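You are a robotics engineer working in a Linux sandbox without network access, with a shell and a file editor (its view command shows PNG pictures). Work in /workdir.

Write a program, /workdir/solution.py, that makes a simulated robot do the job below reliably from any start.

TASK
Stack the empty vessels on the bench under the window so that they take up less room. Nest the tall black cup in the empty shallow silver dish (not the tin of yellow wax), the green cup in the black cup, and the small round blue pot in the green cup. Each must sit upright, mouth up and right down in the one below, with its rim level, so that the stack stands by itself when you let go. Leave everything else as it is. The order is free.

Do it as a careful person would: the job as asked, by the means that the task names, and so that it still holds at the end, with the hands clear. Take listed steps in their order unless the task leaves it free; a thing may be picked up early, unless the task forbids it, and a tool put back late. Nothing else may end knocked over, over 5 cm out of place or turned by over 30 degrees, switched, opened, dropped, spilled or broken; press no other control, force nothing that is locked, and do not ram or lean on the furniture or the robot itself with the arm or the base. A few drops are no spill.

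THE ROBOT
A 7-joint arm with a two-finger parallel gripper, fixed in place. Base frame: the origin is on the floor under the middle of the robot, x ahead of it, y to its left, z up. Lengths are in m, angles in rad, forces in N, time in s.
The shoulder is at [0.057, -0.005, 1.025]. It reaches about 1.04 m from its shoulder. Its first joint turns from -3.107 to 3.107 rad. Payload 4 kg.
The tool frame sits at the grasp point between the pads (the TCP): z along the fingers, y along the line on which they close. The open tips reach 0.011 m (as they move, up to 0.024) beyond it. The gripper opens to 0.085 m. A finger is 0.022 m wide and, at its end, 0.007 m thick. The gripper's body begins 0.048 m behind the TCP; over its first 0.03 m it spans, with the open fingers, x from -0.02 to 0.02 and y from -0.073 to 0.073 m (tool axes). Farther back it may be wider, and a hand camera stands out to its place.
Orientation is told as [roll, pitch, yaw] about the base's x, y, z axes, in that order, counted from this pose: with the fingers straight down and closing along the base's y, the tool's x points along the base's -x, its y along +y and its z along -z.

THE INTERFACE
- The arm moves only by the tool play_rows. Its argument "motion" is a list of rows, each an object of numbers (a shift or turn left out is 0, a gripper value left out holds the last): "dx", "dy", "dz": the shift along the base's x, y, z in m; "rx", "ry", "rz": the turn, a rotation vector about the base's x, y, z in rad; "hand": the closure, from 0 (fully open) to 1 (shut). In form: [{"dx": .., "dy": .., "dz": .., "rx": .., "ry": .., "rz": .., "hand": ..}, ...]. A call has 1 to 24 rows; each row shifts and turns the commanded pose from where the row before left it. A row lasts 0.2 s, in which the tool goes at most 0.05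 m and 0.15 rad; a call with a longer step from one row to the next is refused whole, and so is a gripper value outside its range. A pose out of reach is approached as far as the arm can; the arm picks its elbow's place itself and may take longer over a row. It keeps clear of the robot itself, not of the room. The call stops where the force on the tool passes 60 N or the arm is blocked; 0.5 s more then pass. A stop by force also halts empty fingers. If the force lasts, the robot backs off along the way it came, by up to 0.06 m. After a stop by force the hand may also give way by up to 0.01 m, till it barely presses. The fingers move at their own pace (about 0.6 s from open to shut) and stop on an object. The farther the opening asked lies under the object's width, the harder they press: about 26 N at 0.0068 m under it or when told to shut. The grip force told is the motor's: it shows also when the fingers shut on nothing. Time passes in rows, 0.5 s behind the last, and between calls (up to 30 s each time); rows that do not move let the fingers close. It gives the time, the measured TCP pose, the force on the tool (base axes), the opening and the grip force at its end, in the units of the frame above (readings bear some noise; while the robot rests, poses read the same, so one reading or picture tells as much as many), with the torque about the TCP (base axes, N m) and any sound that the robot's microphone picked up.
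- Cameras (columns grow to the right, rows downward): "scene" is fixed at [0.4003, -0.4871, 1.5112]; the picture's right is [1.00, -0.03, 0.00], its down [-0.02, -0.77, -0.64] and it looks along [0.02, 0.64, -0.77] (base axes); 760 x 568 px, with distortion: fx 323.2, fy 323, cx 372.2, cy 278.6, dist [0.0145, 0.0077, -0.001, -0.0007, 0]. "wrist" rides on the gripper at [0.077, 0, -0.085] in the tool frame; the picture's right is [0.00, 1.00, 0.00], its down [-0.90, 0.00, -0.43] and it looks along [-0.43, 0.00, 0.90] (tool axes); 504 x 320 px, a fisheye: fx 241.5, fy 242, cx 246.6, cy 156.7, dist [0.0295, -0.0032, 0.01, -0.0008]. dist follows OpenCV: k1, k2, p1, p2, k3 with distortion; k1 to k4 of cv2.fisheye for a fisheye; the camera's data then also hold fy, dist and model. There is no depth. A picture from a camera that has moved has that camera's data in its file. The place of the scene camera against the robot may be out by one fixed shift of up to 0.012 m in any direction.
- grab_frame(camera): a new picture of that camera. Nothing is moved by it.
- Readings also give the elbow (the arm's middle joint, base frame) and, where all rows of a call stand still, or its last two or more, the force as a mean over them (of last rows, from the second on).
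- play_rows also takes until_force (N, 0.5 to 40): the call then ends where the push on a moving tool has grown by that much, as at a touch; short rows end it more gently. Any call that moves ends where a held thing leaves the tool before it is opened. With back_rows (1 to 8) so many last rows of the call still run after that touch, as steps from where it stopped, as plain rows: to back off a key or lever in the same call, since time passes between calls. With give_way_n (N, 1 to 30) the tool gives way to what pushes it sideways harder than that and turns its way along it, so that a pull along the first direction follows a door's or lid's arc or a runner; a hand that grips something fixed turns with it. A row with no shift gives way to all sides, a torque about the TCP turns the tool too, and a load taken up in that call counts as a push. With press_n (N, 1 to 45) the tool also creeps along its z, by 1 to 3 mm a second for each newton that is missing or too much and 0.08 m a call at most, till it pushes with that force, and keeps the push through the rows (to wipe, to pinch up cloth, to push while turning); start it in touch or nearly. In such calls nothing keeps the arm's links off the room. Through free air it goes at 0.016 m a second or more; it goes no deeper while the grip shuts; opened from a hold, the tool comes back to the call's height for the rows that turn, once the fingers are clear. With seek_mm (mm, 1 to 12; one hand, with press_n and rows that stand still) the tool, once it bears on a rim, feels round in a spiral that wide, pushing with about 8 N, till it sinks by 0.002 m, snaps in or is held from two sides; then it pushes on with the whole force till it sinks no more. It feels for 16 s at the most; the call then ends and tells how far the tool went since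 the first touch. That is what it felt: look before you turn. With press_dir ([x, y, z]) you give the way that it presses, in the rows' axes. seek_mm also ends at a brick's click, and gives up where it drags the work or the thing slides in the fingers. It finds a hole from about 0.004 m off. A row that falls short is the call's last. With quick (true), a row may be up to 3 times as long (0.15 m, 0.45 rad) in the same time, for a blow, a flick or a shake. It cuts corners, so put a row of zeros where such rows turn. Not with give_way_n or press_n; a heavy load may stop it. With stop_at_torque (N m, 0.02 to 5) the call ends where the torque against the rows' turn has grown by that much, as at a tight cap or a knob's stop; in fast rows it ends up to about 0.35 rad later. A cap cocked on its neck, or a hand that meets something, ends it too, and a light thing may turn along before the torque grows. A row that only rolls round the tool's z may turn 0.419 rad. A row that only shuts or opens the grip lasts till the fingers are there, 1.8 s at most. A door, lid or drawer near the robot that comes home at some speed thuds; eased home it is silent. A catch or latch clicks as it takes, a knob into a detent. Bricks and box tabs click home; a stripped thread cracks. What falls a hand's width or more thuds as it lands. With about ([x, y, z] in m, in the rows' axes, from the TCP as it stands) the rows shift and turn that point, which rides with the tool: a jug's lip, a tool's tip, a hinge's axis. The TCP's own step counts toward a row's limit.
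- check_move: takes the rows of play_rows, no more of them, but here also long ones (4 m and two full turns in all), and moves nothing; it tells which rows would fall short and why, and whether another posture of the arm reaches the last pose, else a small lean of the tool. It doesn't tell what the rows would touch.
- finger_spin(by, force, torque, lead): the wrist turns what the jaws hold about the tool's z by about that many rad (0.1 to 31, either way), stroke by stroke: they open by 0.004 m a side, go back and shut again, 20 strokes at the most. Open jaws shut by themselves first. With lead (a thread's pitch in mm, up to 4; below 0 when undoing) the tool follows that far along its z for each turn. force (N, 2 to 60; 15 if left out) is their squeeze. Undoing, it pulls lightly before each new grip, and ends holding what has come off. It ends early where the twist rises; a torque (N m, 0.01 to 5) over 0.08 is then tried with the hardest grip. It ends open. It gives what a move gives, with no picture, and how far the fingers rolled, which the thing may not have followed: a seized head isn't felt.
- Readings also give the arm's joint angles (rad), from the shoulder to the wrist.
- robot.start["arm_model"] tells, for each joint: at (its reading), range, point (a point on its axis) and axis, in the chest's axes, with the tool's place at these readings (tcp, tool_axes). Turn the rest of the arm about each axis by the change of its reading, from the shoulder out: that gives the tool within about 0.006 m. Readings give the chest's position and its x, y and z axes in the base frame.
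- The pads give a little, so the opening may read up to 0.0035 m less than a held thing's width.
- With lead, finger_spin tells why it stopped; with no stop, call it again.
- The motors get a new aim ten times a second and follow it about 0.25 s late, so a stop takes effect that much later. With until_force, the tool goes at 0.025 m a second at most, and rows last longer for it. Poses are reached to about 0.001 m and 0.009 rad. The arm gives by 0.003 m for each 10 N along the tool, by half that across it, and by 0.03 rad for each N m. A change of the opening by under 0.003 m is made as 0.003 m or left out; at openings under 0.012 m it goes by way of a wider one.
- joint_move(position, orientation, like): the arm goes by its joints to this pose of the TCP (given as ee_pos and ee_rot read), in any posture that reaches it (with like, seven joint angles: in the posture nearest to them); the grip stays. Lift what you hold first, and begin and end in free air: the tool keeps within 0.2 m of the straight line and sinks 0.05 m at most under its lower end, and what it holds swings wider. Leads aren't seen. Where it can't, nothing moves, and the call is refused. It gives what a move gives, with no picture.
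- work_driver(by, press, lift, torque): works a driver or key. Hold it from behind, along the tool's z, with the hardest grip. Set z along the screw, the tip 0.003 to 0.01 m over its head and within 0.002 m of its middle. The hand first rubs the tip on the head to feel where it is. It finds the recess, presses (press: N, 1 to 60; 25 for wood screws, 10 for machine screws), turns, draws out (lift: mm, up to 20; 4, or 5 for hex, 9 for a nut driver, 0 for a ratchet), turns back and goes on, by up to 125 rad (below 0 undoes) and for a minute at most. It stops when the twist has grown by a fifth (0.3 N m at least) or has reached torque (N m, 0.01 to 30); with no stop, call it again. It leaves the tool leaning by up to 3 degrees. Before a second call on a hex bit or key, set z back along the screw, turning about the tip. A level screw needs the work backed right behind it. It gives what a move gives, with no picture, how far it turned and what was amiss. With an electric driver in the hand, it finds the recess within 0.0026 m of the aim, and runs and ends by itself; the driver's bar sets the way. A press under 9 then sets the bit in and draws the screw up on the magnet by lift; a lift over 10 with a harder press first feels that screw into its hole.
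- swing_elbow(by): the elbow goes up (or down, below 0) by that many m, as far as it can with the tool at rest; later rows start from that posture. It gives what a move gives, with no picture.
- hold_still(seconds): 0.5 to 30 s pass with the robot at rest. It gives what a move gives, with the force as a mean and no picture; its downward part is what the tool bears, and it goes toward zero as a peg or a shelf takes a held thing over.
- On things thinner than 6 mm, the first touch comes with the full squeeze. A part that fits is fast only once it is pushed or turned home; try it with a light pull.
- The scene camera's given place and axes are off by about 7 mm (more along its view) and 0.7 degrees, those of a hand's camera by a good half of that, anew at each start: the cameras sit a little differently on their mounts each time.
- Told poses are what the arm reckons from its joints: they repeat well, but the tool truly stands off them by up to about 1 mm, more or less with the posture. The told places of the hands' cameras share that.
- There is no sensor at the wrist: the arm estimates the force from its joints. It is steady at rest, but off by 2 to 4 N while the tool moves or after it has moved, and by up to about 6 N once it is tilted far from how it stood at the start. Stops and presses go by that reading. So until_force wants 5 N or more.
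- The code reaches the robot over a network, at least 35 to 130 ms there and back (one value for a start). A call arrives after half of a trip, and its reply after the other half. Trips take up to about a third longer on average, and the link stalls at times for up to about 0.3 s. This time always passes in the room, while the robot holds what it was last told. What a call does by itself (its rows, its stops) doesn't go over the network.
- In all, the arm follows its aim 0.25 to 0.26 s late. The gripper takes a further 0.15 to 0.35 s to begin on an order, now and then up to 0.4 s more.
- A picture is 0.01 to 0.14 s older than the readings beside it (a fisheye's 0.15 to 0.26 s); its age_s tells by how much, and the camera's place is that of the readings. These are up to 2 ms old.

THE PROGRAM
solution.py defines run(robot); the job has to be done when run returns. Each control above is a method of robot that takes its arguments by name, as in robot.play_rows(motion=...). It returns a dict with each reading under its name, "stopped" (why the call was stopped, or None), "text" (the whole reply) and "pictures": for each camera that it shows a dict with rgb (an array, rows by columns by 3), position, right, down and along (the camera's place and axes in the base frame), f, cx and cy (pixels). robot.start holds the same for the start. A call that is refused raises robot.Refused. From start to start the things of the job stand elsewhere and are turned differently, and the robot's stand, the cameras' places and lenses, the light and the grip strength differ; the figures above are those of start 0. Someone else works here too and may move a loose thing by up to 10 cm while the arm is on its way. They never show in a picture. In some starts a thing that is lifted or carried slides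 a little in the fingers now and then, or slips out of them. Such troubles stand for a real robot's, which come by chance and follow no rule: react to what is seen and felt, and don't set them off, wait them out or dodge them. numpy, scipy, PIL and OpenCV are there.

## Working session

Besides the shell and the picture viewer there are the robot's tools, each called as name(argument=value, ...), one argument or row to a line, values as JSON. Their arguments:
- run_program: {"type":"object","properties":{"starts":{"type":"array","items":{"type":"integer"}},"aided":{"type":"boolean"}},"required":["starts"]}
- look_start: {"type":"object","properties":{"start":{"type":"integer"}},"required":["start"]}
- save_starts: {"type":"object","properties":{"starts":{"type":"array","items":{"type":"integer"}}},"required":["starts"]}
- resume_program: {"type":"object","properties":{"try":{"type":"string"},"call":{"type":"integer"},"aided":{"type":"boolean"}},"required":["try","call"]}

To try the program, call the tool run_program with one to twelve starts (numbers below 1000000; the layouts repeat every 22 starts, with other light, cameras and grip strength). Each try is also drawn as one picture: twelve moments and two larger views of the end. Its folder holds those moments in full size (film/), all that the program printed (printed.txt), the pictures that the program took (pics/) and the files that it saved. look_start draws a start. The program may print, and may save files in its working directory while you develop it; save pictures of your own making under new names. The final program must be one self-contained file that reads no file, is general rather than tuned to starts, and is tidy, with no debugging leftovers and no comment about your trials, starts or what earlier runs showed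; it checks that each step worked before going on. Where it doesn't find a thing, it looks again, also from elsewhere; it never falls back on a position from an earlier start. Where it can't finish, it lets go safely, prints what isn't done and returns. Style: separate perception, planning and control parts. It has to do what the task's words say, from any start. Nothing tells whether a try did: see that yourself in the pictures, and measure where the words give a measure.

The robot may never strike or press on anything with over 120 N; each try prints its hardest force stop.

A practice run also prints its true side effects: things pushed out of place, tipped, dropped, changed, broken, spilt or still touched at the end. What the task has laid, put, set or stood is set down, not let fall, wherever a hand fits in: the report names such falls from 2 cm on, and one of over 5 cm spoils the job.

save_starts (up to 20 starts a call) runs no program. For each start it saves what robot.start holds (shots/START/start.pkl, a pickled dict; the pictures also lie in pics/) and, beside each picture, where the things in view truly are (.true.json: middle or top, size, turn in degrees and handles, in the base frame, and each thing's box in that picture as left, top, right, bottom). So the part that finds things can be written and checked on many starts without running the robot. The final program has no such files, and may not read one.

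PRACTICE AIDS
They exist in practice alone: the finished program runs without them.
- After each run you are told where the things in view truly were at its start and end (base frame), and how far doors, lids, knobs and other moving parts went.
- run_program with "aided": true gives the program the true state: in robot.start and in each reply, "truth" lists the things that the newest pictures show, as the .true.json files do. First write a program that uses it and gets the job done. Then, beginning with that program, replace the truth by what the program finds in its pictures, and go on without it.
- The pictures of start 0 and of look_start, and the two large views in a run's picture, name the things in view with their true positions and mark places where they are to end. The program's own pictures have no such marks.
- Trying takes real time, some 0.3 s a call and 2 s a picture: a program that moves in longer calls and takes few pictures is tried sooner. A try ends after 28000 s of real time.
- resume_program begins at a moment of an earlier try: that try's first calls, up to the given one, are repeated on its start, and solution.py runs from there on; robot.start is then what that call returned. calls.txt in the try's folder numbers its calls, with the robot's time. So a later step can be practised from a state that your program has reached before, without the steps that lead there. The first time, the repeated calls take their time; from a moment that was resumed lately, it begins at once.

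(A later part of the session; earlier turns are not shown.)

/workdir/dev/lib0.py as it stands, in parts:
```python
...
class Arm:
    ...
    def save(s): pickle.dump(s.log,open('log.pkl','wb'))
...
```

run_program(
  starts=[1000,1001,1002,1003,1004,1005,1006,1007,1008,1009,1010],
)

```text
start 1000: the program ran to its end; ended at 99 s after 72 calls; force stops 0; side effects: none; picture: runs/033_start1000/film.png
truly, at the start (base frame, m): mixing cup middle [0.301, 0.399, 0.955], turned -160.0 degrees; hard oil dish middle [0.392, 0.247, 0.918], turned 17.0 degrees; plaster cup middle [0.469, 0.115, 0.945], turned -122.0 degrees; back box middle [0.542, -0.086, 0.923], turned 158.0 degrees; mixer paddle middle [0.233, 0.587, 1.172], turned to 0.0 degrees (shut 0.0, open 360.0); filler mixer head middle [0.254, 0.608, 1.394], slid to 0.0 (shut 0.0, open 0.17); filler mixer speed dial middle [0.352, 0.595, 0.98], turned to 0.0 degrees (shut 0.0, open 150.0)
truly, at the end (base frame, m): mixing cup middle [0.394, 0.243, 0.959], turned -175.0 degrees; hard oil dish middle [0.393, 0.246, 0.918], turned 18.0 degrees; plaster cup middle [0.394, 0.243, 0.969], turned -98.0 degrees; back box middle [0.392, 0.239, 0.951], turned -146.0 degrees; oil brush middle [0.552, 0.283, 0.908], turned -41.0 degrees; wax sponge middle [0.707, 0.127, 0.916]; mixer paddle middle [0.233, 0.587, 1.172], turned to 0.0 degrees (shut 0.0, open 360.0); filler mixer speed dial middle [0.352, 0.595, 0.98], turned to 0.0 degrees (shut 0.0, open 150.0)
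truly, parts that move: mixer paddle turns from 0 (shut) to 360 (open) degrees: 0 at the start, 0 to 0 on the way, 0 at the end; filler mixer head slides from 0 (shut) to 170 (open) mm: 0 at the start, 0 to 0 on the way, 0 at the end; filler mixer speed dial turns from 0 (shut) to 150 (open) degrees: 0 at the start, 0 to 0 on the way, 0 at the end; glass cleaner spray trigger turns from 0 (shut) to 20 (open) degrees: -0 at the start, -0 to -0 on the way, -0 at the end
Done: the black cup in the silver dish.
Done: the green cup in the black cup.
Done: the blue pot in the green cup.

start 1001: the program ran to its end; ended at 202 s after 153 calls; force stops 0; side effects: beaker tipped; picture: runs/033_start1001/film.png
truly, at the start (base frame, m): mixing cup middle [0.355, 0.257, 0.955], turned -95.0 degrees; hard oil dish middle [0.487, 0.051, 0.918], turned -109.0 degrees; plaster cup middle [0.425, -0.217, 0.945], turned 83.0 degrees; back box middle [0.363, -0.424, 0.923], turned -80.0 degrees; mixer paddle middle [0.58, 0.25, 1.172], turned to 0.0 degrees (shut 0.0, open 360.0); filler mixer head middle [0.609, 0.25, 1.394], slid to 0.0 (shut 0.0, open 0.17); filler mixer speed dial middle [0.67, 0.172, 0.98], turned to 0.0 degrees (shut 0.0, open 150.0); oil brush middle [0.59, -0.19, 0.908], turned -86.0 degrees
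truly, at the end (base frame, m): mixing cup middle [0.502, 0.042, 0.973], turned -99.0 degrees; hard oil dish middle [0.487, 0.051, 0.918], turned -109.0 degrees; plaster cup middle [0.425, -0.217, 0.945], turned 83.0 degrees; back box middle [0.363, -0.424, 0.923], turned -80.0 degrees; oil brush middle [0.59, -0.19, 0.908], turned -86.0 degrees; wax sponge middle [0.59, -0.41, 0.916]
truly, parts that move: mixer paddle turns from 0 (shut) to 360 (open) degrees: 0 at the start, 0 to 0 on the way, 0 at the end; filler mixer head slides from 0 (shut) to 170 (open) mm: 0 at the start, 0 to 0 on the way, 0 at the end; filler mixer speed dial turns from 0 (shut) to 150 (open) degrees: 0 at the start, 0 to 0 on the way, 0 at the end
Trying again: the black cup hangs askew.
Trying again: the fingers missed the black cup.
Trying again: stopped in row 8: the held thing left the tool; the commanded pose is now the measured one.
Stopping: can't make out the black cup.
Not done: the black cup in the silver dish.
Not done: the green cup in the black cup.
Not done: the blue pot in the green cup.

start 1002: the program ran to its end; ended at 106 s after 77 calls; force stops 0; side effects: none; picture: runs/033_start1002/film.png
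truly, at the start (base frame, m): mixing cup middle [0.306, 0.388, 0.955], turned 80.0 degrees; hard oil dish middle [0.395, 0.225, 0.918], turned 21.0 degrees; plaster cup middle [0.547, 0.13, 0.945], turned 30.0 degrees; back box middle [0.692, 0.058, 0.923], turned 147.0 degrees
truly, at the end (base frame, m): mixing cup middle [0.395, 0.225, 0.959], turned 53.0 degrees; hard oil dish middle [0.394, 0.226, 0.918], turned 22.0 degrees; plaster cup middle [0.395, 0.225, 0.969], turned 53.0 degrees; back box middle [0.394, 0.227, 0.951], turned 165.0 degrees; oil brush middle [0.587, 0.318, 0.908], turned -41.0 degrees
truly, parts that move: mixer paddle turns from 0 (shut) to 360 (open) degrees: 0 at the start, 0 to 0 on the way, 0 at the end; glass cleaner spray trigger turns from 0 (shut) to 20 (open) degrees: -0 at the start, -0 to -0 on the way, -0 at the end; filler mixer speed dial turns from 0 (shut) to 150 (open) degrees: 0 at the start, 0 to 0 on the way, 0 at the end
Done: the black cup in the silver dish.
Done: the green cup in the black cup.
Done: the blue pot in the green cup.

start 1003: the program ran to its end; ended at 181 s after 164 calls; force stops 0; side effects: none; picture: runs/033_start1003/film.png
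truly, at the start (base frame, m): mixing cup middle [0.438, 0.232, 0.955], turned 112.0 degrees; hard oil dish middle [0.413, 0.009, 0.918], turned -22.0 degrees; plaster cup middle [0.52, -0.289, 0.945], turned 7.0 degrees; back box middle [0.525, -0.456, 0.923], turned 28.0 degrees; mixer paddle middle [0.63, 0.25, 1.172], turned to 0.0 degrees (shut 0.0, open 360.0); oil brush middle [0.64, -0.19, 0.908], turned -86.0 degrees
truly, at the end (base frame, m): mixing cup middle [0.412, 0.01, 0.959], turned 134.0 degrees; hard oil dish middle [0.414, 0.01, 0.918], turned -22.0 degrees; plaster cup middle [0.411, 0.01, 0.969], turned 108.0 degrees; back box middle [0.415, 0.011, 0.951], turned 125.0 degrees; oil brush middle [0.64, -0.19, 0.908], turned -86.0 degrees; mixer paddle middle [0.63, 0.25, 1.172], turned to 0.0 degrees (shut 0.0, open 360.0); filler mixer speed dial middle [0.72, 0.172, 0.98], turned to 0.0 degrees (shut 0.0, open 150.0)
truly, parts that move: mixer paddle turns from 0 (shut) to 360 (open) degrees: 0 at the start, 0 to 0 on the way, 0 at the end; filler mixer head slides from 0 (shut) to 170 (open) mm: 0 at the start, 0 to 0 on the way, 0 at the end; filler mixer speed dial turns from 0 (shut) to 150 (open) degrees: 0 at the start, 0 to 0 on the way, 0 at the end; glass cleaner spray trigger turns from 0 (shut) to 20 (open) degrees: -0 at the start, -0 to -0 on the way, -0 at the end
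Trying again: the fingers missed the green cup.
Trying again: the fingers missed the green cup.
Trying again: the fingers missed the green cup.
Trying again: the fingers missed the green cup.
Trying again: the fingers missed the green cup.
Trying again: the fingers missed the green cup.
Trying again: the fingers missed the green cup.
Done: the black cup in the silver dish.
Done: the green cup in the black cup.
Done: the blue pot in the green cup.

start 1004: the program ran to its end; ended at 138 s after 107 calls; force stops 0; side effects: none; picture: runs/033_start1004/film.png
truly, at the start (base frame, m): mixing cup middle [0.443, 0.177, 0.955], turned -10.0 degrees; hard oil dish middle [0.574, 0.01, 0.918], turned -73.0 degrees; plaster cup middle [0.437, -0.173, 0.945], turned 131.0 degrees; back box middle [0.395, -0.383, 0.923], turned 1.0 degrees
truly, at the end (base frame, m): mixing cup middle [0.572, 0.008, 0.959], turned -6.0 degrees; hard oil dish middle [0.575, 0.01, 0.918], turned -73.0 degrees; plaster cup middle [0.572, 0.008, 0.969], turned 174.0 degrees; back box middle [0.573, 0.009, 0.951], turned 35.0 degrees; mixer paddle middle [0.63, 0.2, 1.172], turned to 0.0 degrees (shut 0.0, open 360.0); filler mixer speed dial middle [0.72, 0.122, 0.98], turned to 0.0 degrees (shut 0.0, open 150.0); oil brush middle [0.64, -0.24, 0.908], turned -86.0 degrees
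truly, parts that move: mixer paddle turns from 0 (shut) to 360 (open) degrees: 0 at the start, 0 to 0 on the way, 0 at the end; filler mixer head slides from 0 (shut) to 170 (open) mm: 0 at the start, 0 to 0 on the way, 0 at the end; filler mixer speed dial turns from 0 (shut) to 150 (open) degrees: 0 at the start, 0 to 0 on the way, 0 at the end; glass cleaner spray trigger turns from 0 (shut) to 20 (open) degrees: -0 at the start, -0 to -0 on the way, -0 at the end
Trying again: stopped in row 5: the held thing left the tool; the commanded pose is now the measured one.
Trying again: the blue pot slid to the finger tips.
Done: the black cup in the silver dish.
Done: the green cup in the black cup.
Done: the blue pot in the green cup.

start 1005: the program ran to its end; ended at 98 s after 71 calls; force stops 0; side effects: none; picture: runs/033_start1005/film.png
truly, at the start (base frame, m): mixing cup middle [0.432, 0.136, 0.955], turned -97.0 degrees; hard oil dish middle [0.464, 0.0, 0.918], turned -180.0 degrees; plaster cup middle [0.418, -0.196, 0.945], turned -73.0 degrees; back box middle [0.472, -0.473, 0.923], turned -25.0 degrees
truly, at the end (base frame, m): mixing cup middle [0.459, 0.0, 0.959], turned -121.0 degrees; hard oil dish middle [0.462, 0.001, 0.918], turned -179.0 degrees; plaster cup middle [0.459, 0.0, 0.969], turned -44.0 degrees; back box middle [0.457, 0.002, 0.951], turned 97.0 degrees; mixer paddle middle [0.63, 0.2, 1.172], turned to 0.0 degrees (shut 0.0, open 360.0); filler mixer speed dial middle [0.72, 0.122, 0.98], turned to 0.0 degrees (shut 0.0, open 150.0); oil brush middle [0.64, -0.24, 0.908], turned -86.0 degrees
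truly, parts that move: mixer paddle turns from 0 (shut) to 360 (open) degrees: 0 at the start, 0 to 0 on the way, 0 at the end; filler mixer speed dial turns from 0 (shut) to 150 (open) degrees: 0 at the start, 0 to 0 on the way, 0 at the end
Done: the black cup in the silver dish.
Done: the green cup in the black cup.
Done: the blue pot in the green cup.

start 1006: the program ran to its end; ended at 119 s after 84 calls; force stops 0; side effects: none; picture: runs/033_start1006/film.png
truly, at the start (base frame, m): mixing cup middle [0.416, 0.446, 0.955], turned 173.0 degrees; hard oil dish middle [0.361, 0.061, 0.918], turned -40.0 degrees; plaster cup middle [0.374, -0.193, 0.945], turned 56.0 degrees; back box middle [0.322, -0.368, 0.923], turned 4.0 degrees; mixer paddle middle [0.58, 0.25, 1.172], turned to 0.0 degrees (shut 0.0, open 360.0); filler mixer speed dial middle [0.67, 0.172, 0.98], turned to 0.0 degrees (shut 0.0, open 150.0)
truly, at the end (base frame, m): mixing cup middle [0.364, 0.057, 0.959], turned -137.0 degrees; hard oil dish middle [0.363, 0.059, 0.918], turned -40.0 degrees; plaster cup middle [0.364, 0.057, 0.969], turned 120.0 degrees; back box middle [0.363, 0.059, 0.951], turned 70.0 degrees; mixer paddle middle [0.58, 0.25, 1.172], turned to 0.0 degrees (shut 0.0, open 360.0); filler mixer speed dial middle [0.67, 0.172, 0.98], turned to 0.0 degrees (shut 0.0, open 150.0); oil brush middle [0.59, -0.19, 0.908], turned -86.0 degrees; open wax tin middle [0.75, -0.081, 0.914], turned -90.0 degrees
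truly, parts that move: mixer paddle turns from 0 (shut) to 360 (open) degrees: 0 at the start, 0 to 0 on the way, 0 at the end; filler mixer speed dial turns from 0 (shut) to 150 (open) degrees: 0 at the start, 0 to 0 on the way, 0 at the end; paint shaker timer dial turns from 0 (shut) to 120 (open) degrees: 0 at the start, 0 to 0 on the way, 0 at the end; paint shaker stop button slides from 0 (shut) to 3 (open) mm: -0 at the start, -0 to -0 on the way, -0 at the end; paint shaker start button slides from 0 (shut) to 3 (open) mm: -0 at the start, -0 to -0 on the way, -0 at the end; paint shaker door turns from 0 (shut) to 110 (open) degrees: 0 at the start, 0 to 0 on the way, 0 at the end
Done: the black cup in the silver dish.
Done: the green cup in the black cup.
Done: the blue pot in the green cup.

start 1007: the program ran to its end; ended at 103 s after 75 calls; force stops 0; side effects: none; picture: runs/033_start1007/film.png
truly, at the start (base frame, m): mixing cup middle [0.278, 0.291, 0.955], turned 137.0 degrees; hard oil dish middle [0.429, 0.445, 0.918], turned 175.0 degrees; plaster cup middle [0.473, 0.175, 0.945], turned -168.0 degrees; back box middle [0.614, 0.094, 0.923], turned 54.0 degrees; mixer paddle middle [0.304, 0.587, 1.172], turned to 0.0 degrees (shut 0.0, open 360.0); filler mixer head middle [0.325, 0.608, 1.394], slid to 0.0 (shut 0.0, open 0.17)
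truly, at the end (base frame, m): mixing cup middle [0.43, 0.442, 0.959], turned 128.0 degrees; hard oil dish middle [0.43, 0.445, 0.918], turned 175.0 degrees; plaster cup middle [0.429, 0.442, 0.969], turned -129.0 degrees; back box middle [0.429, 0.445, 0.951], turned 92.0 degrees; mixer paddle middle [0.304, 0.587, 1.172], turned to 0.0 degrees (shut 0.0, open 360.0); oil brush middle [0.622, 0.283, 0.908], turned -41.0 degrees; filler mixer speed dial middle [0.423, 0.595, 0.98], turned to 0.0 degrees (shut 0.0, open 150.0)
truly, parts that move: mixer paddle turns from 0 (shut) to 360 (open) degrees: 0 at the start, 0 to 0 on the way, 0 at the end; filler mixer head slides from 0 (shut) to 170 (open) mm: 0 at the start, 0 to 0 on the way, 0 at the end; filler mixer speed dial turns from 0 (shut) to 150 (open) degrees: 0 at the start, 0 to 0 on the way, 0 at the end
Done: the black cup in the silver dish.
Done: the green cup in the black cup.
Done: the blue pot in the green cup.

start 1008: the program ran to its end; ended at 112 s after 78 calls; force stops 0; side effects: none; picture: runs/033_start1008/film.png
truly, at the start (base frame, m): mixing cup middle [0.458, 0.201, 0.955], turned -83.0 degrees; hard oil dish middle [0.526, 0.036, 0.918], turned 63.0 degrees; plaster cup middle [0.55, -0.199, 0.945], turned 50.0 degrees; back box middle [0.555, -0.348, 0.923], turned 81.0 degrees; mixer paddle middle [0.68, 0.25, 1.172], turned to 0.0 degrees (shut 0.0, open 360.0); filler mixer head middle [0.709, 0.25, 1.394], slid to 0.0 (shut 0.0, open 0.17)
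truly, at the end (base frame, m): mixing cup middle [0.528, 0.036, 0.959], turned -100.0 degrees; hard oil dish middle [0.526, 0.036, 0.918], turned 63.0 degrees; plaster cup middle [0.528, 0.036, 0.969], turned 80.0 degrees; back box middle [0.531, 0.036, 0.951], turned 119.0 degrees; mixer paddle middle [0.68, 0.25, 1.172], turned to 0.0 degrees (shut 0.0, open 360.0); oil brush middle [0.69, -0.19, 0.908], turned -86.0 degrees; filler mixer speed dial middle [0.77, 0.172, 0.98], turned to 0.0 degrees (shut 0.0, open 150.0)
truly, parts that move: mixer paddle turns from 0 (shut) to 360 (open) degrees: 0 at the start, 0 to 0 on the way, 0 at the end; filler mixer head slides from 0 (shut) to 170 (open) mm: 0 at the start, 0 to 0 on the way, 0 at the end; filler mixer speed dial turns from 0 (shut) to 150 (open) degrees: 0 at the start, 0 to 0 on the way, 0 at the end; glass cleaner spray trigger turns from 0 (shut) to 20 (open) degrees: -0 at the start, -0 to -0 on the way, -0 at the end
Trying again: the black cup is not where it was.
Done: the black cup in the silver dish.
Done: the green cup in the black cup.
Done: the blue pot in the green cup.

start 1009: the program ran to its end; ended at 110 s after 81 calls; force stops 0; side effects: none; picture: runs/033_start1009/film.png
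truly, at the start (base frame, m): mixing cup middle [0.349, 0.297, 0.955], turned -139.0 degrees; hard oil dish middle [0.493, 0.044, 0.918], turned -41.0 degrees; plaster cup middle [0.455, -0.161, 0.945], turned 111.0 degrees; back box middle [0.342, -0.294, 0.923], turned 162.0 degrees; oil brush middle [0.59, -0.19, 0.908], turned -86.0 degrees; mixer paddle middle [0.58, 0.25, 1.172], turned to 0.0 degrees (shut 0.0, open 360.0)
truly, at the end (base frame, m): mixing cup middle [0.492, 0.046, 0.959], turned -145.0 degrees; hard oil dish middle [0.494, 0.045, 0.918], turned -41.0 degrees; plaster cup middle [0.493, 0.046, 0.969], turned 164.0 degrees; back box middle [0.492, 0.048, 0.951], turned -131.0 degrees; mixer paddle middle [0.58, 0.25, 1.172], turned to 0.0 degrees (shut 0.0, open 360.0); oil brush middle [0.59, -0.19, 0.908], turned -86.0 degrees; filler mixer speed dial middle [0.67, 0.172, 0.98], turned to 0.0 degrees (shut 0.0, open 150.0); open wax tin middle [0.75, -0.135, 0.914], turned -90.0 degrees
truly, parts that move: mixer paddle turns from 0 (shut) to 360 (open) degrees: 0 at the start, 0 to 0 on the way, 0 at the end; filler mixer head slides from 0 (shut) to 170 (open) mm: 0 at the start, 0 to 0 on the way, 0 at the end; filler mixer speed dial turns from 0 (shut) to 150 (open) degrees: 0 at the start, 0 to 0 on the way, 0 at the end; paint shaker stop button slides from 0 (shut) to 3 (open) mm: -0 at the start, -0 to -0 on the way, -0 at the end; glass cleaner spray trigger turns from 0 (shut) to 20 (open) degrees: -0 at the start, -0 to -0 on the way, -0 at the end
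Done: the black cup in the silver dish.
Done: the green cup in the black cup.
Done: the blue pot in the green cup.

start 1010: the program ran to its end; ended at 117 s after 80 calls; force stops 0; side effects: none; picture: runs/033_start1010/film.png
truly, at the start (base frame, m): mixing cup middle [0.107, 0.576, 0.955], turned -70.0 degrees; hard oil dish middle [0.269, 0.392, 0.918], turned -90.0 degrees; plaster cup middle [0.457, 0.332, 0.945], turned -113.0 degrees; back box middle [0.6, 0.141, 0.923], turned 172.0 degrees; mixer paddle middle [0.269, 0.693, 1.172], turned to 0.0 degrees (shut 0.0, open 360.0)
truly, at the end (base frame, m): mixing cup middle [0.273, 0.391, 0.959], turned -26.0 degrees; hard oil dish middle [0.271, 0.392, 0.918], turned -91.0 degrees; plaster cup middle [0.273, 0.391, 0.969], turned -78.0 degrees; back box middle [0.275, 0.392, 0.951], turned -128.0 degrees; oil brush middle [0.587, 0.389, 0.908], turned -41.0 degrees; mixer paddle middle [0.269, 0.693, 1.172], turned to 0.0 degrees (shut 0.0, open 360.0)
truly, parts that move: mixer paddle turns from 0 (shut) to 360 (open) degrees: 0 at the start, 0 to 0 on the way, 0 at the end; filler mixer speed dial turns from 0 (shut) to 150 (open) degrees: 0 at the start, 0 to 0 on the way, 0 at the end; filler mixer head slides from 0 (shut) to 170 (open) mm: 0 at the start, 0 to 0 on the way, 0 at the end; paint shaker stop button slides from 0 (shut) to 3 (open) mm: -0 at the start, -0 to -0 on the way, -0 at the end; paint shaker timer dial turns from 0 (shut) to 120 (open) degrees: 0 at the start, 0 to 0 on the way, 0 at the end; glass cleaner spray trigger turns from 0 (shut) to 20 (open) degrees: -0 at the start, -0 to -0 on the way, -0 at the end
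Done: the black cup in the silver dish.
Done: the green cup in the black cup.
Done: the blue pot in the green cup.
```

View /workdir/runs/033_start1001/film.png

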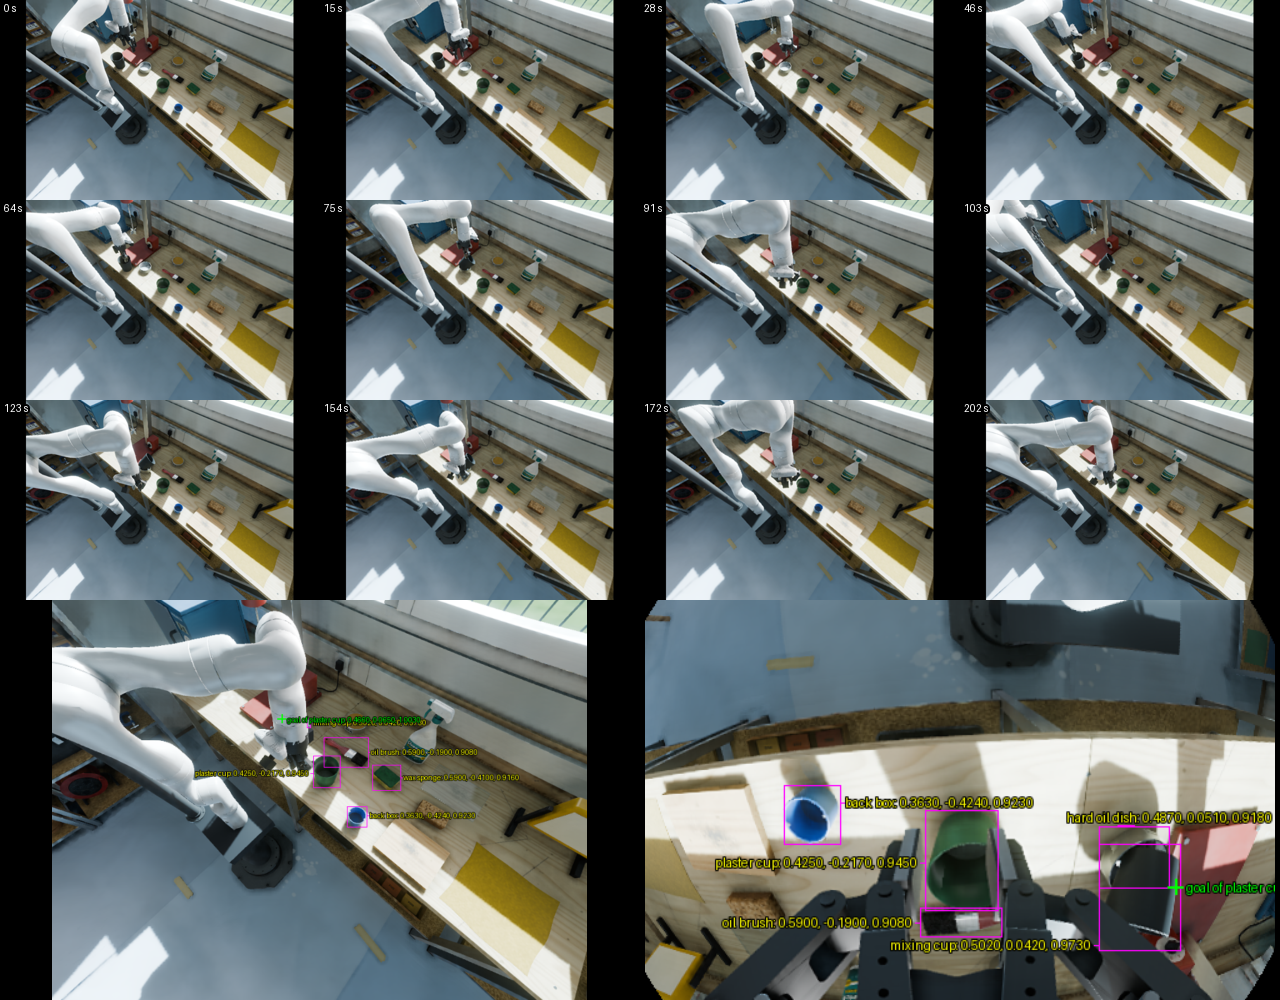

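View /workdir/runs/033_start1003/film.png

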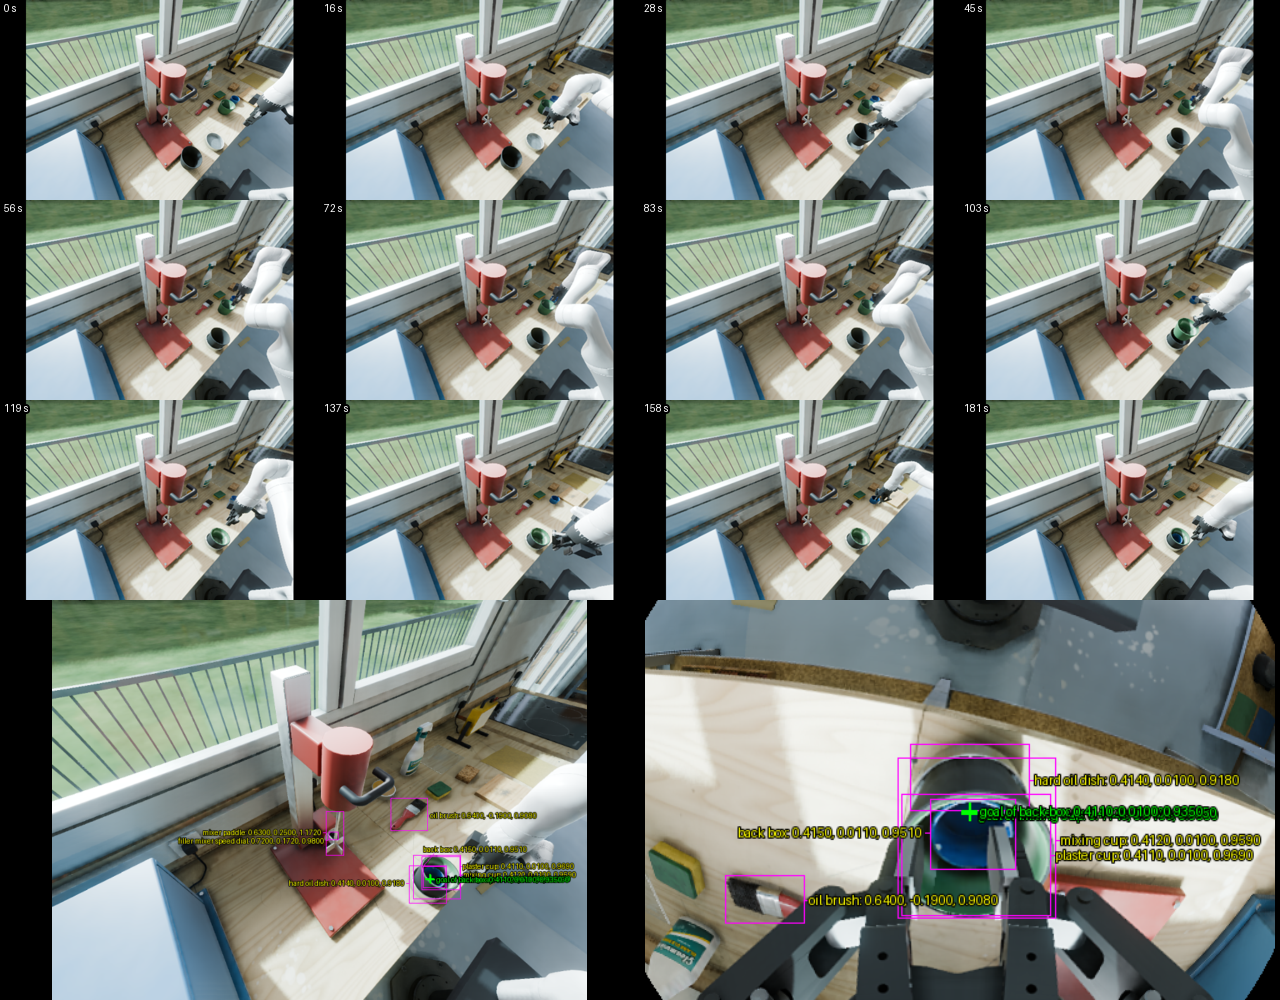

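```bash
cd /workdir && cut -c1-170 runs/033_start1001/calls.txt | sed -n 14,75p; ls runs/033_start1001/pics | grep png | tr '\n' ' '; echo; ls runs/033_start1003/pics | grep png | tr '\n' ' '
```

```text
14 20.4 s play_rows
15 20.5 s grab_frame
16 28.3 s play_rows
17 28.5 s grab_frame
18 33.7 s play_rows
19 33.9 s grab_frame
20 35.7 s play_rows
21 35.9 s grab_frame
22 36.8 s play_rows
23 38.7 s play_rows
24 40.2 s play_rows
25 41.2 s play_rows
26 41.4 s grab_frame
27 43.1 s play_rows
28 44.3 s play_rows
29 46.1 s play_rows
30 47.8 s hold_still
31 49.3 s play_rows
32 49.4 s grab_frame
33 50.5 s play_rows
34 50.6 s grab_frame
35 51.7 s play_rows
36 53.6 s play_rows
37 55.0 s play_rows
38 56.5 s play_rows
39 57.9 s play_rows
40 59.7 s play_rows
41 59.9 s grab_frame
42 61.2 s play_rows
43 61.3 s grab_frame
44 64.2 s play_rows
45 64.3 s grab_frame
46 65.2 s play_rows
47 67.1 s play_rows
48 68.6 s play_rows
49 69.7 s play_rows
50 69.8 s grab_frame
51 72.3 s play_rows
52 73.8 s play_rows
53 74.8 s play_rows
54 76.4 s hold_still
55 80.9 s play_rows
56 81.1 s grab_frame
57 84.0 s play_rows
58 84.1 s grab_frame
59 84.3 s grab_frame
60 86.4 s play_rows
61 87.4 s play_rows
62 87.6 s grab_frame
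63 88.6 s play_rows
64 88.9 s grab_frame
65 91.5 s play_rows
66 92.3 s play_rows
67 92.5 s grab_frame
68 93.9 s play_rows
69 94.1 s grab_frame
70 96.1 s play_rows
71 96.3 s grab_frame
72 97.5 s play_rows
73 97.7 s grab_frame
74 99.0 s play_rows
75 99.1 s grab_frame
000_scene.png 000_wrist.png 001_scene.png 006_wrist.png 008_wrist.png 011_wrist.png 013_wrist.png 015_wrist.png 018_wrist.png 021_wrist.png 024_wrist.png 026_wrist.png 032_wrist.png 039_wrist.png 041_wrist.png 050_wrist.png 052_wrist.png 055_wrist.png 061_wrist.png 069_wrist.png 071_wrist.png 072_scene.png 075_wrist.png 077_wrist.png 081_wrist.png 083_wrist.png 085_wrist.png 088_wrist.png 090_wrist.png 092_wrist.png 095_wrist.png 097_wrist.png 101_wrist.png 104_wrist.png 105_scene.png 108_wrist.png 110_wrist.png 114_wrist.png 116_wrist.png 118_wrist.png 120_wrist.png 122_wrist.png 125_wrist.png 127_wrist.png 129_wrist.png 133_wrist.png 135_wrist.png 137_wrist.png 139_wrist.png 140_scene.png 143_wrist.png 145_wrist.png 149_wrist.png 151_wrist.png 153_wrist.png 155_wrist.png 157_wrist.png 159_wrist.png 162_wrist.png 164_wrist.png 168_wrist.png 170_wrist.png 172_wrist.png 174_wrist.png 
000_scene.png 000_wrist.png 001_scene.png 004_wrist.png 007_wrist.png 009_wrist.png 011_wrist.png 013_wrist.png 016_wrist.png 018_wrist.png 020_wrist.png 026_wrist.png 029_wrist.png 037_wrist.png 039_wrist.png 041_wrist.png 049_wrist.png 051_wrist.png 060_wrist.png 062_wrist.png 070_wrist.png 072_wrist.png 080_wrist.png 083_wrist.png 091_wrist.png 093_wrist.png 101_wrist.png 103_wrist.png 111_wrist.png 114_wrist.png 119_wrist.png 122_wrist.png 133_wrist.png 135_wrist.png 137_wrist.png 138_scene.png 141_wrist.png 143_wrist.png 147_wrist.png 149_wrist.png 151_wrist.png 153_wrist.png 155_wrist.png 158_wrist.png 160_wrist.png 162_wrist.png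 166_wrist.png 168_wrist.png 170_wrist.png 176_wrist.png 178_wrist.png 185_wrist.png 
```

```bash
cd /workdir && cat > dev/sheet.py <<'E'
import sys
from PIL import Image, ImageDraw
run=sys.argv[1]; ids=sys.argv[2:]
W=Image.new('RGB',(504*3,320*((len(ids)+2)//3)))
for i,k in enumerate(ids):
    im=Image.open(f'runs/{run}/pics/{int(k):03d}_wrist.png').convert('RGB'); ImageDraw.Draw(im).text((250,5),k,fill=(255,0,0)); W.paste(im,((i%3)*504,(i//3)*320))
W.save('dev/a.png')
E
python3 dev/sheet.py 033_start1003 39 41 49 51 60 62 103 111 114; cp dev/a.png dev/b.png; python3 dev/sheet.py 033_start1001 24 26 32 39 41 55 61 69 71; cat dev/main.py dev/wrap.py > solution.py
```

```text
(no output)
```

View /workdir/dev/a.png

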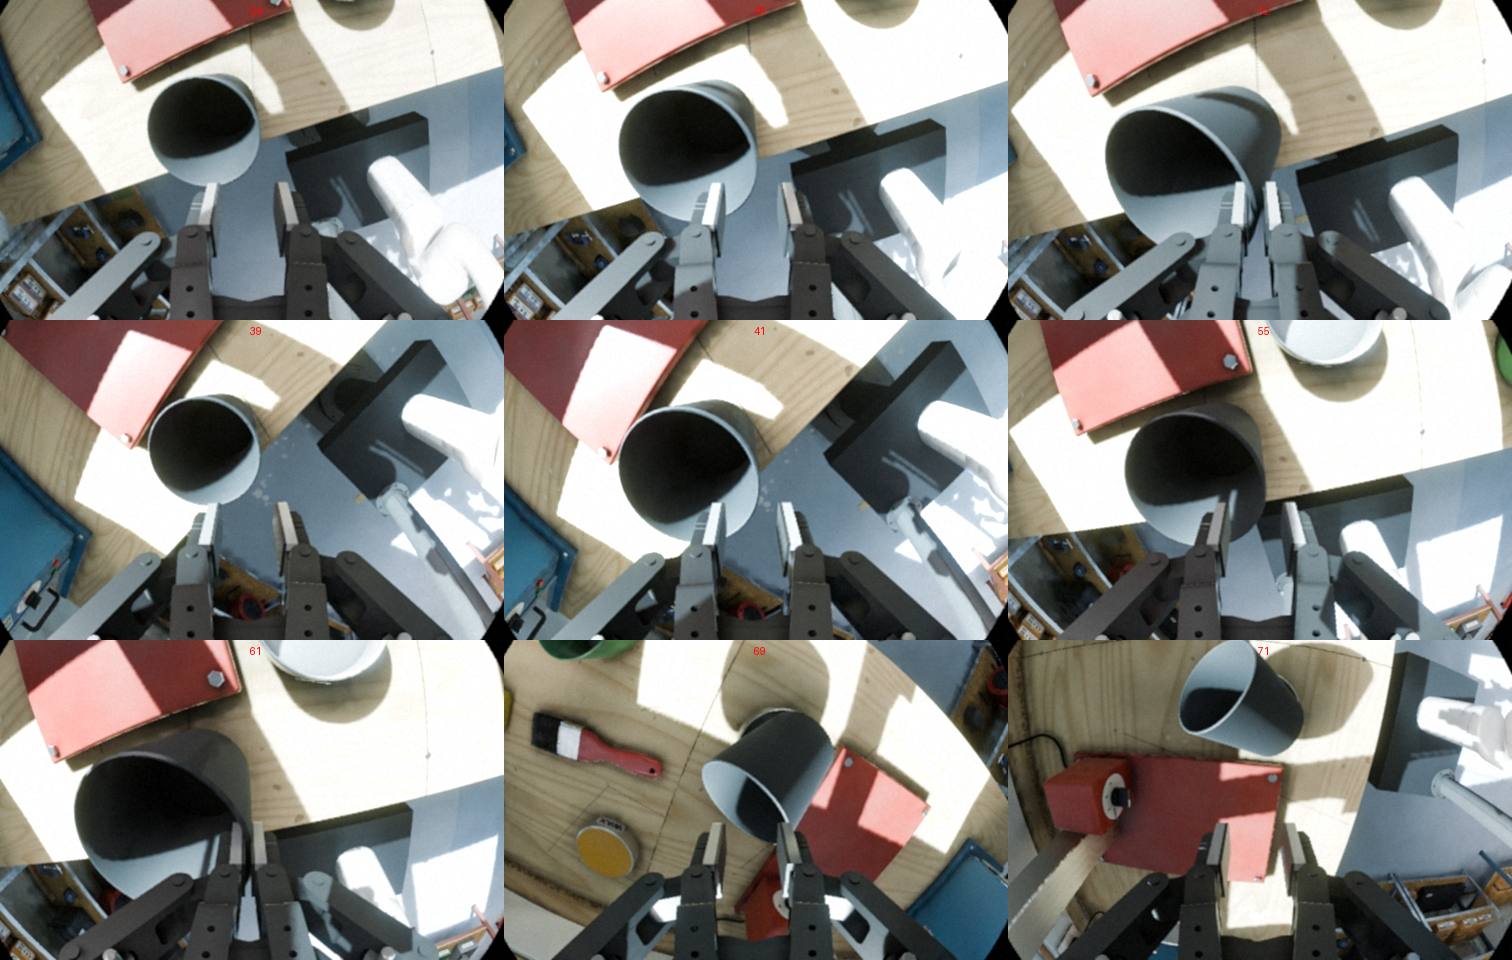

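View /workdir/dev/b.png

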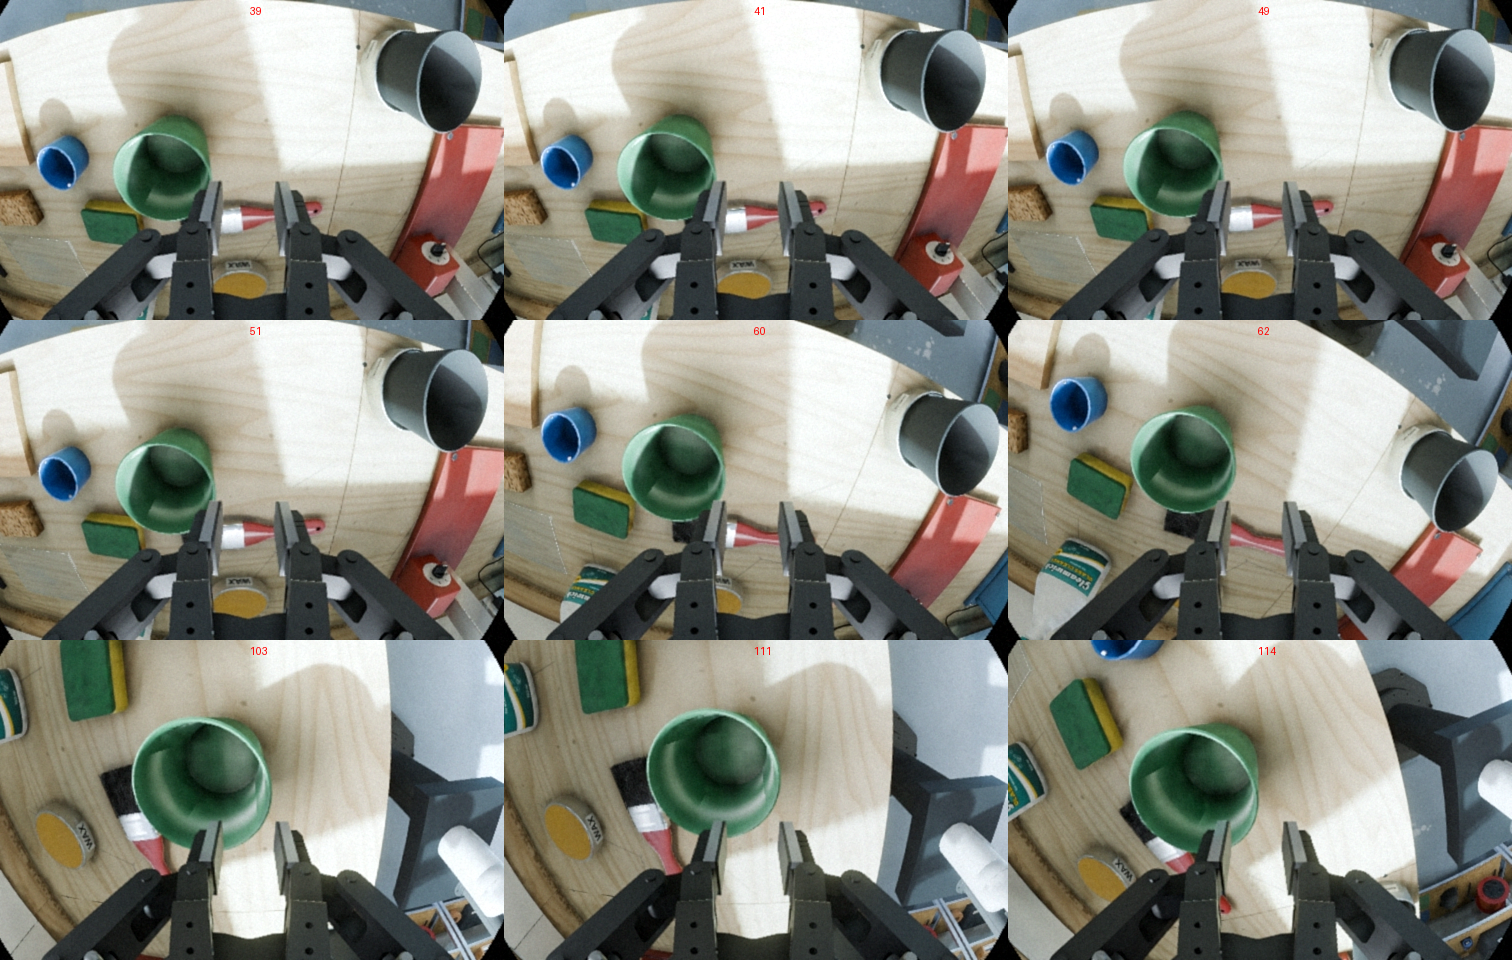

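run_program(
  starts=[1001,1003],
  aided=true,
)

```text
start 1001: the program ran to its end; ended at 131 s after 89 calls; force stops 0; side effects: none; picture: runs/034_start1001/film.png
truly, at the start (base frame, m): mixing cup middle [0.355, 0.257, 0.955], turned -95.0 degrees; hard oil dish middle [0.487, 0.051, 0.918], turned -109.0 degrees; plaster cup middle [0.425, -0.217, 0.945], turned 83.0 degrees; back box middle [0.363, -0.424, 0.923], turned -80.0 degrees; mixer paddle middle [0.58, 0.25, 1.172], turned to 0.0 degrees (shut 0.0, open 360.0); filler mixer head middle [0.609, 0.25, 1.394], slid to 0.0 (shut 0.0, open 0.17); filler mixer speed dial middle [0.67, 0.172, 0.98], turned to 0.0 degrees (shut 0.0, open 150.0); oil brush middle [0.59, -0.19, 0.908], turned -86.0 degrees
truly, at the end (base frame, m): mixing cup middle [0.49, 0.045, 0.959], turned -93.0 degrees; hard oil dish middle [0.489, 0.047, 0.918], turned -109.0 degrees; plaster cup middle [0.489, 0.045, 0.969], turned 112.0 degrees; back box middle [0.489, 0.046, 0.951], turned -3.0 degrees; mixer paddle middle [0.58, 0.25, 1.172], turned to 0.0 degrees (shut 0.0, open 360.0); oil brush middle [0.59, -0.19, 0.908], turned -86.0 degrees; filler mixer speed dial middle [0.67, 0.172, 0.98], turned to 0.0 degrees (shut 0.0, open 150.0); open wax tin middle [0.75, -0.129, 0.914], turned -90.0 degrees
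truly, parts that move: mixer paddle turns from 0 (shut) to 360 (open) degrees: 0 at the start, 0 to 0 on the way, 0 at the end; filler mixer head slides from 0 (shut) to 170 (open) mm: 0 at the start, 0 to 0 on the way, 0 at the end; filler mixer speed dial turns from 0 (shut) to 150 (open) degrees: 0 at the start, 0 to 0 on the way, 0 at the end; glass cleaner spray trigger turns from 0 (shut) to 20 (open) degrees: -0 at the start, -0 to -0 on the way, -0 at the end
Trying again: stopped in row 13: the held thing left the tool; the commanded pose is now the measured one.
Done: the black cup in the silver dish.
Done: the green cup in the black cup.
Done: the blue pot in the green cup.
t 130.8 pics 27

start 1003: the program ran to its end; ended at 215 s after 194 calls; force stops 0; side effects: none; picture: runs/034_start1003/film.png
truly, at the start (base frame, m): mixing cup middle [0.438, 0.232, 0.955], turned 112.0 degrees; hard oil dish middle [0.413, 0.009, 0.918], turned -22.0 degrees; plaster cup middle [0.52, -0.289, 0.945], turned 7.0 degrees; back box middle [0.525, -0.456, 0.923], turned 28.0 degrees; mixer paddle middle [0.63, 0.25, 1.172], turned to 0.0 degrees (shut 0.0, open 360.0); oil brush middle [0.64, -0.19, 0.908], turned -86.0 degrees
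truly, at the end (base frame, m): mixing cup middle [0.413, 0.008, 0.959], turned 156.0 degrees; hard oil dish middle [0.414, 0.009, 0.918], turned -22.0 degrees; plaster cup middle [0.413, 0.008, 0.969], turned 105.0 degrees; back box middle [0.412, 0.014, 0.951], turned 54.0 degrees; oil brush middle [0.64, -0.19, 0.908], turned -86.0 degrees; mixer paddle middle [0.63, 0.25, 1.172], turned to 0.0 degrees (shut 0.0, open 360.0); filler mixer speed dial middle [0.72, 0.172, 0.98], turned to 0.0 degrees (shut 0.0, open 150.0)
truly, parts that move: mixer paddle turns from 0 (shut) to 360 (open) degrees: 0 at the start, 0 to 0 on the way, 0 at the end; filler mixer head slides from 0 (shut) to 170 (open) mm: 0 at the start, 0 to 0 on the way, 0 at the end; filler mixer speed dial turns from 0 (shut) to 150 (open) degrees: 0 at the start, 0 to 0 on the way, 0 at the end; paint shaker stop button slides from 0 (shut) to 3 (open) mm: -0 at the start, -0 to -0 on the way, -0 at the end; paint shaker timer dial turns from 0 (shut) to 120 (open) degrees: 0 at the start, 0 to 0 on the way, 0 at the end; glass cleaner spray trigger turns from 0 (shut) to 20 (open) degrees: -0 at the start, -0 to -0 on the way, -0 at the end
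Trying again: the fingers missed the black cup.
Trying again: the fingers missed the green cup.
Trying again: the fingers missed the green cup.
Trying again: the fingers missed the green cup.
Trying again: the fingers missed the green cup.
Trying again: the fingers missed the green cup.
Trying again: the fingers missed the green cup.
Trying again: the fingers missed the green cup.
Trying again: stopped in row 7: the held thing left the tool; the commanded pose is now the measured one.
Done: the black cup in the silver dish.
Done: the green cup in the black cup.
Done: the blue pot in the green cup.
t 215.3 pics 59
```

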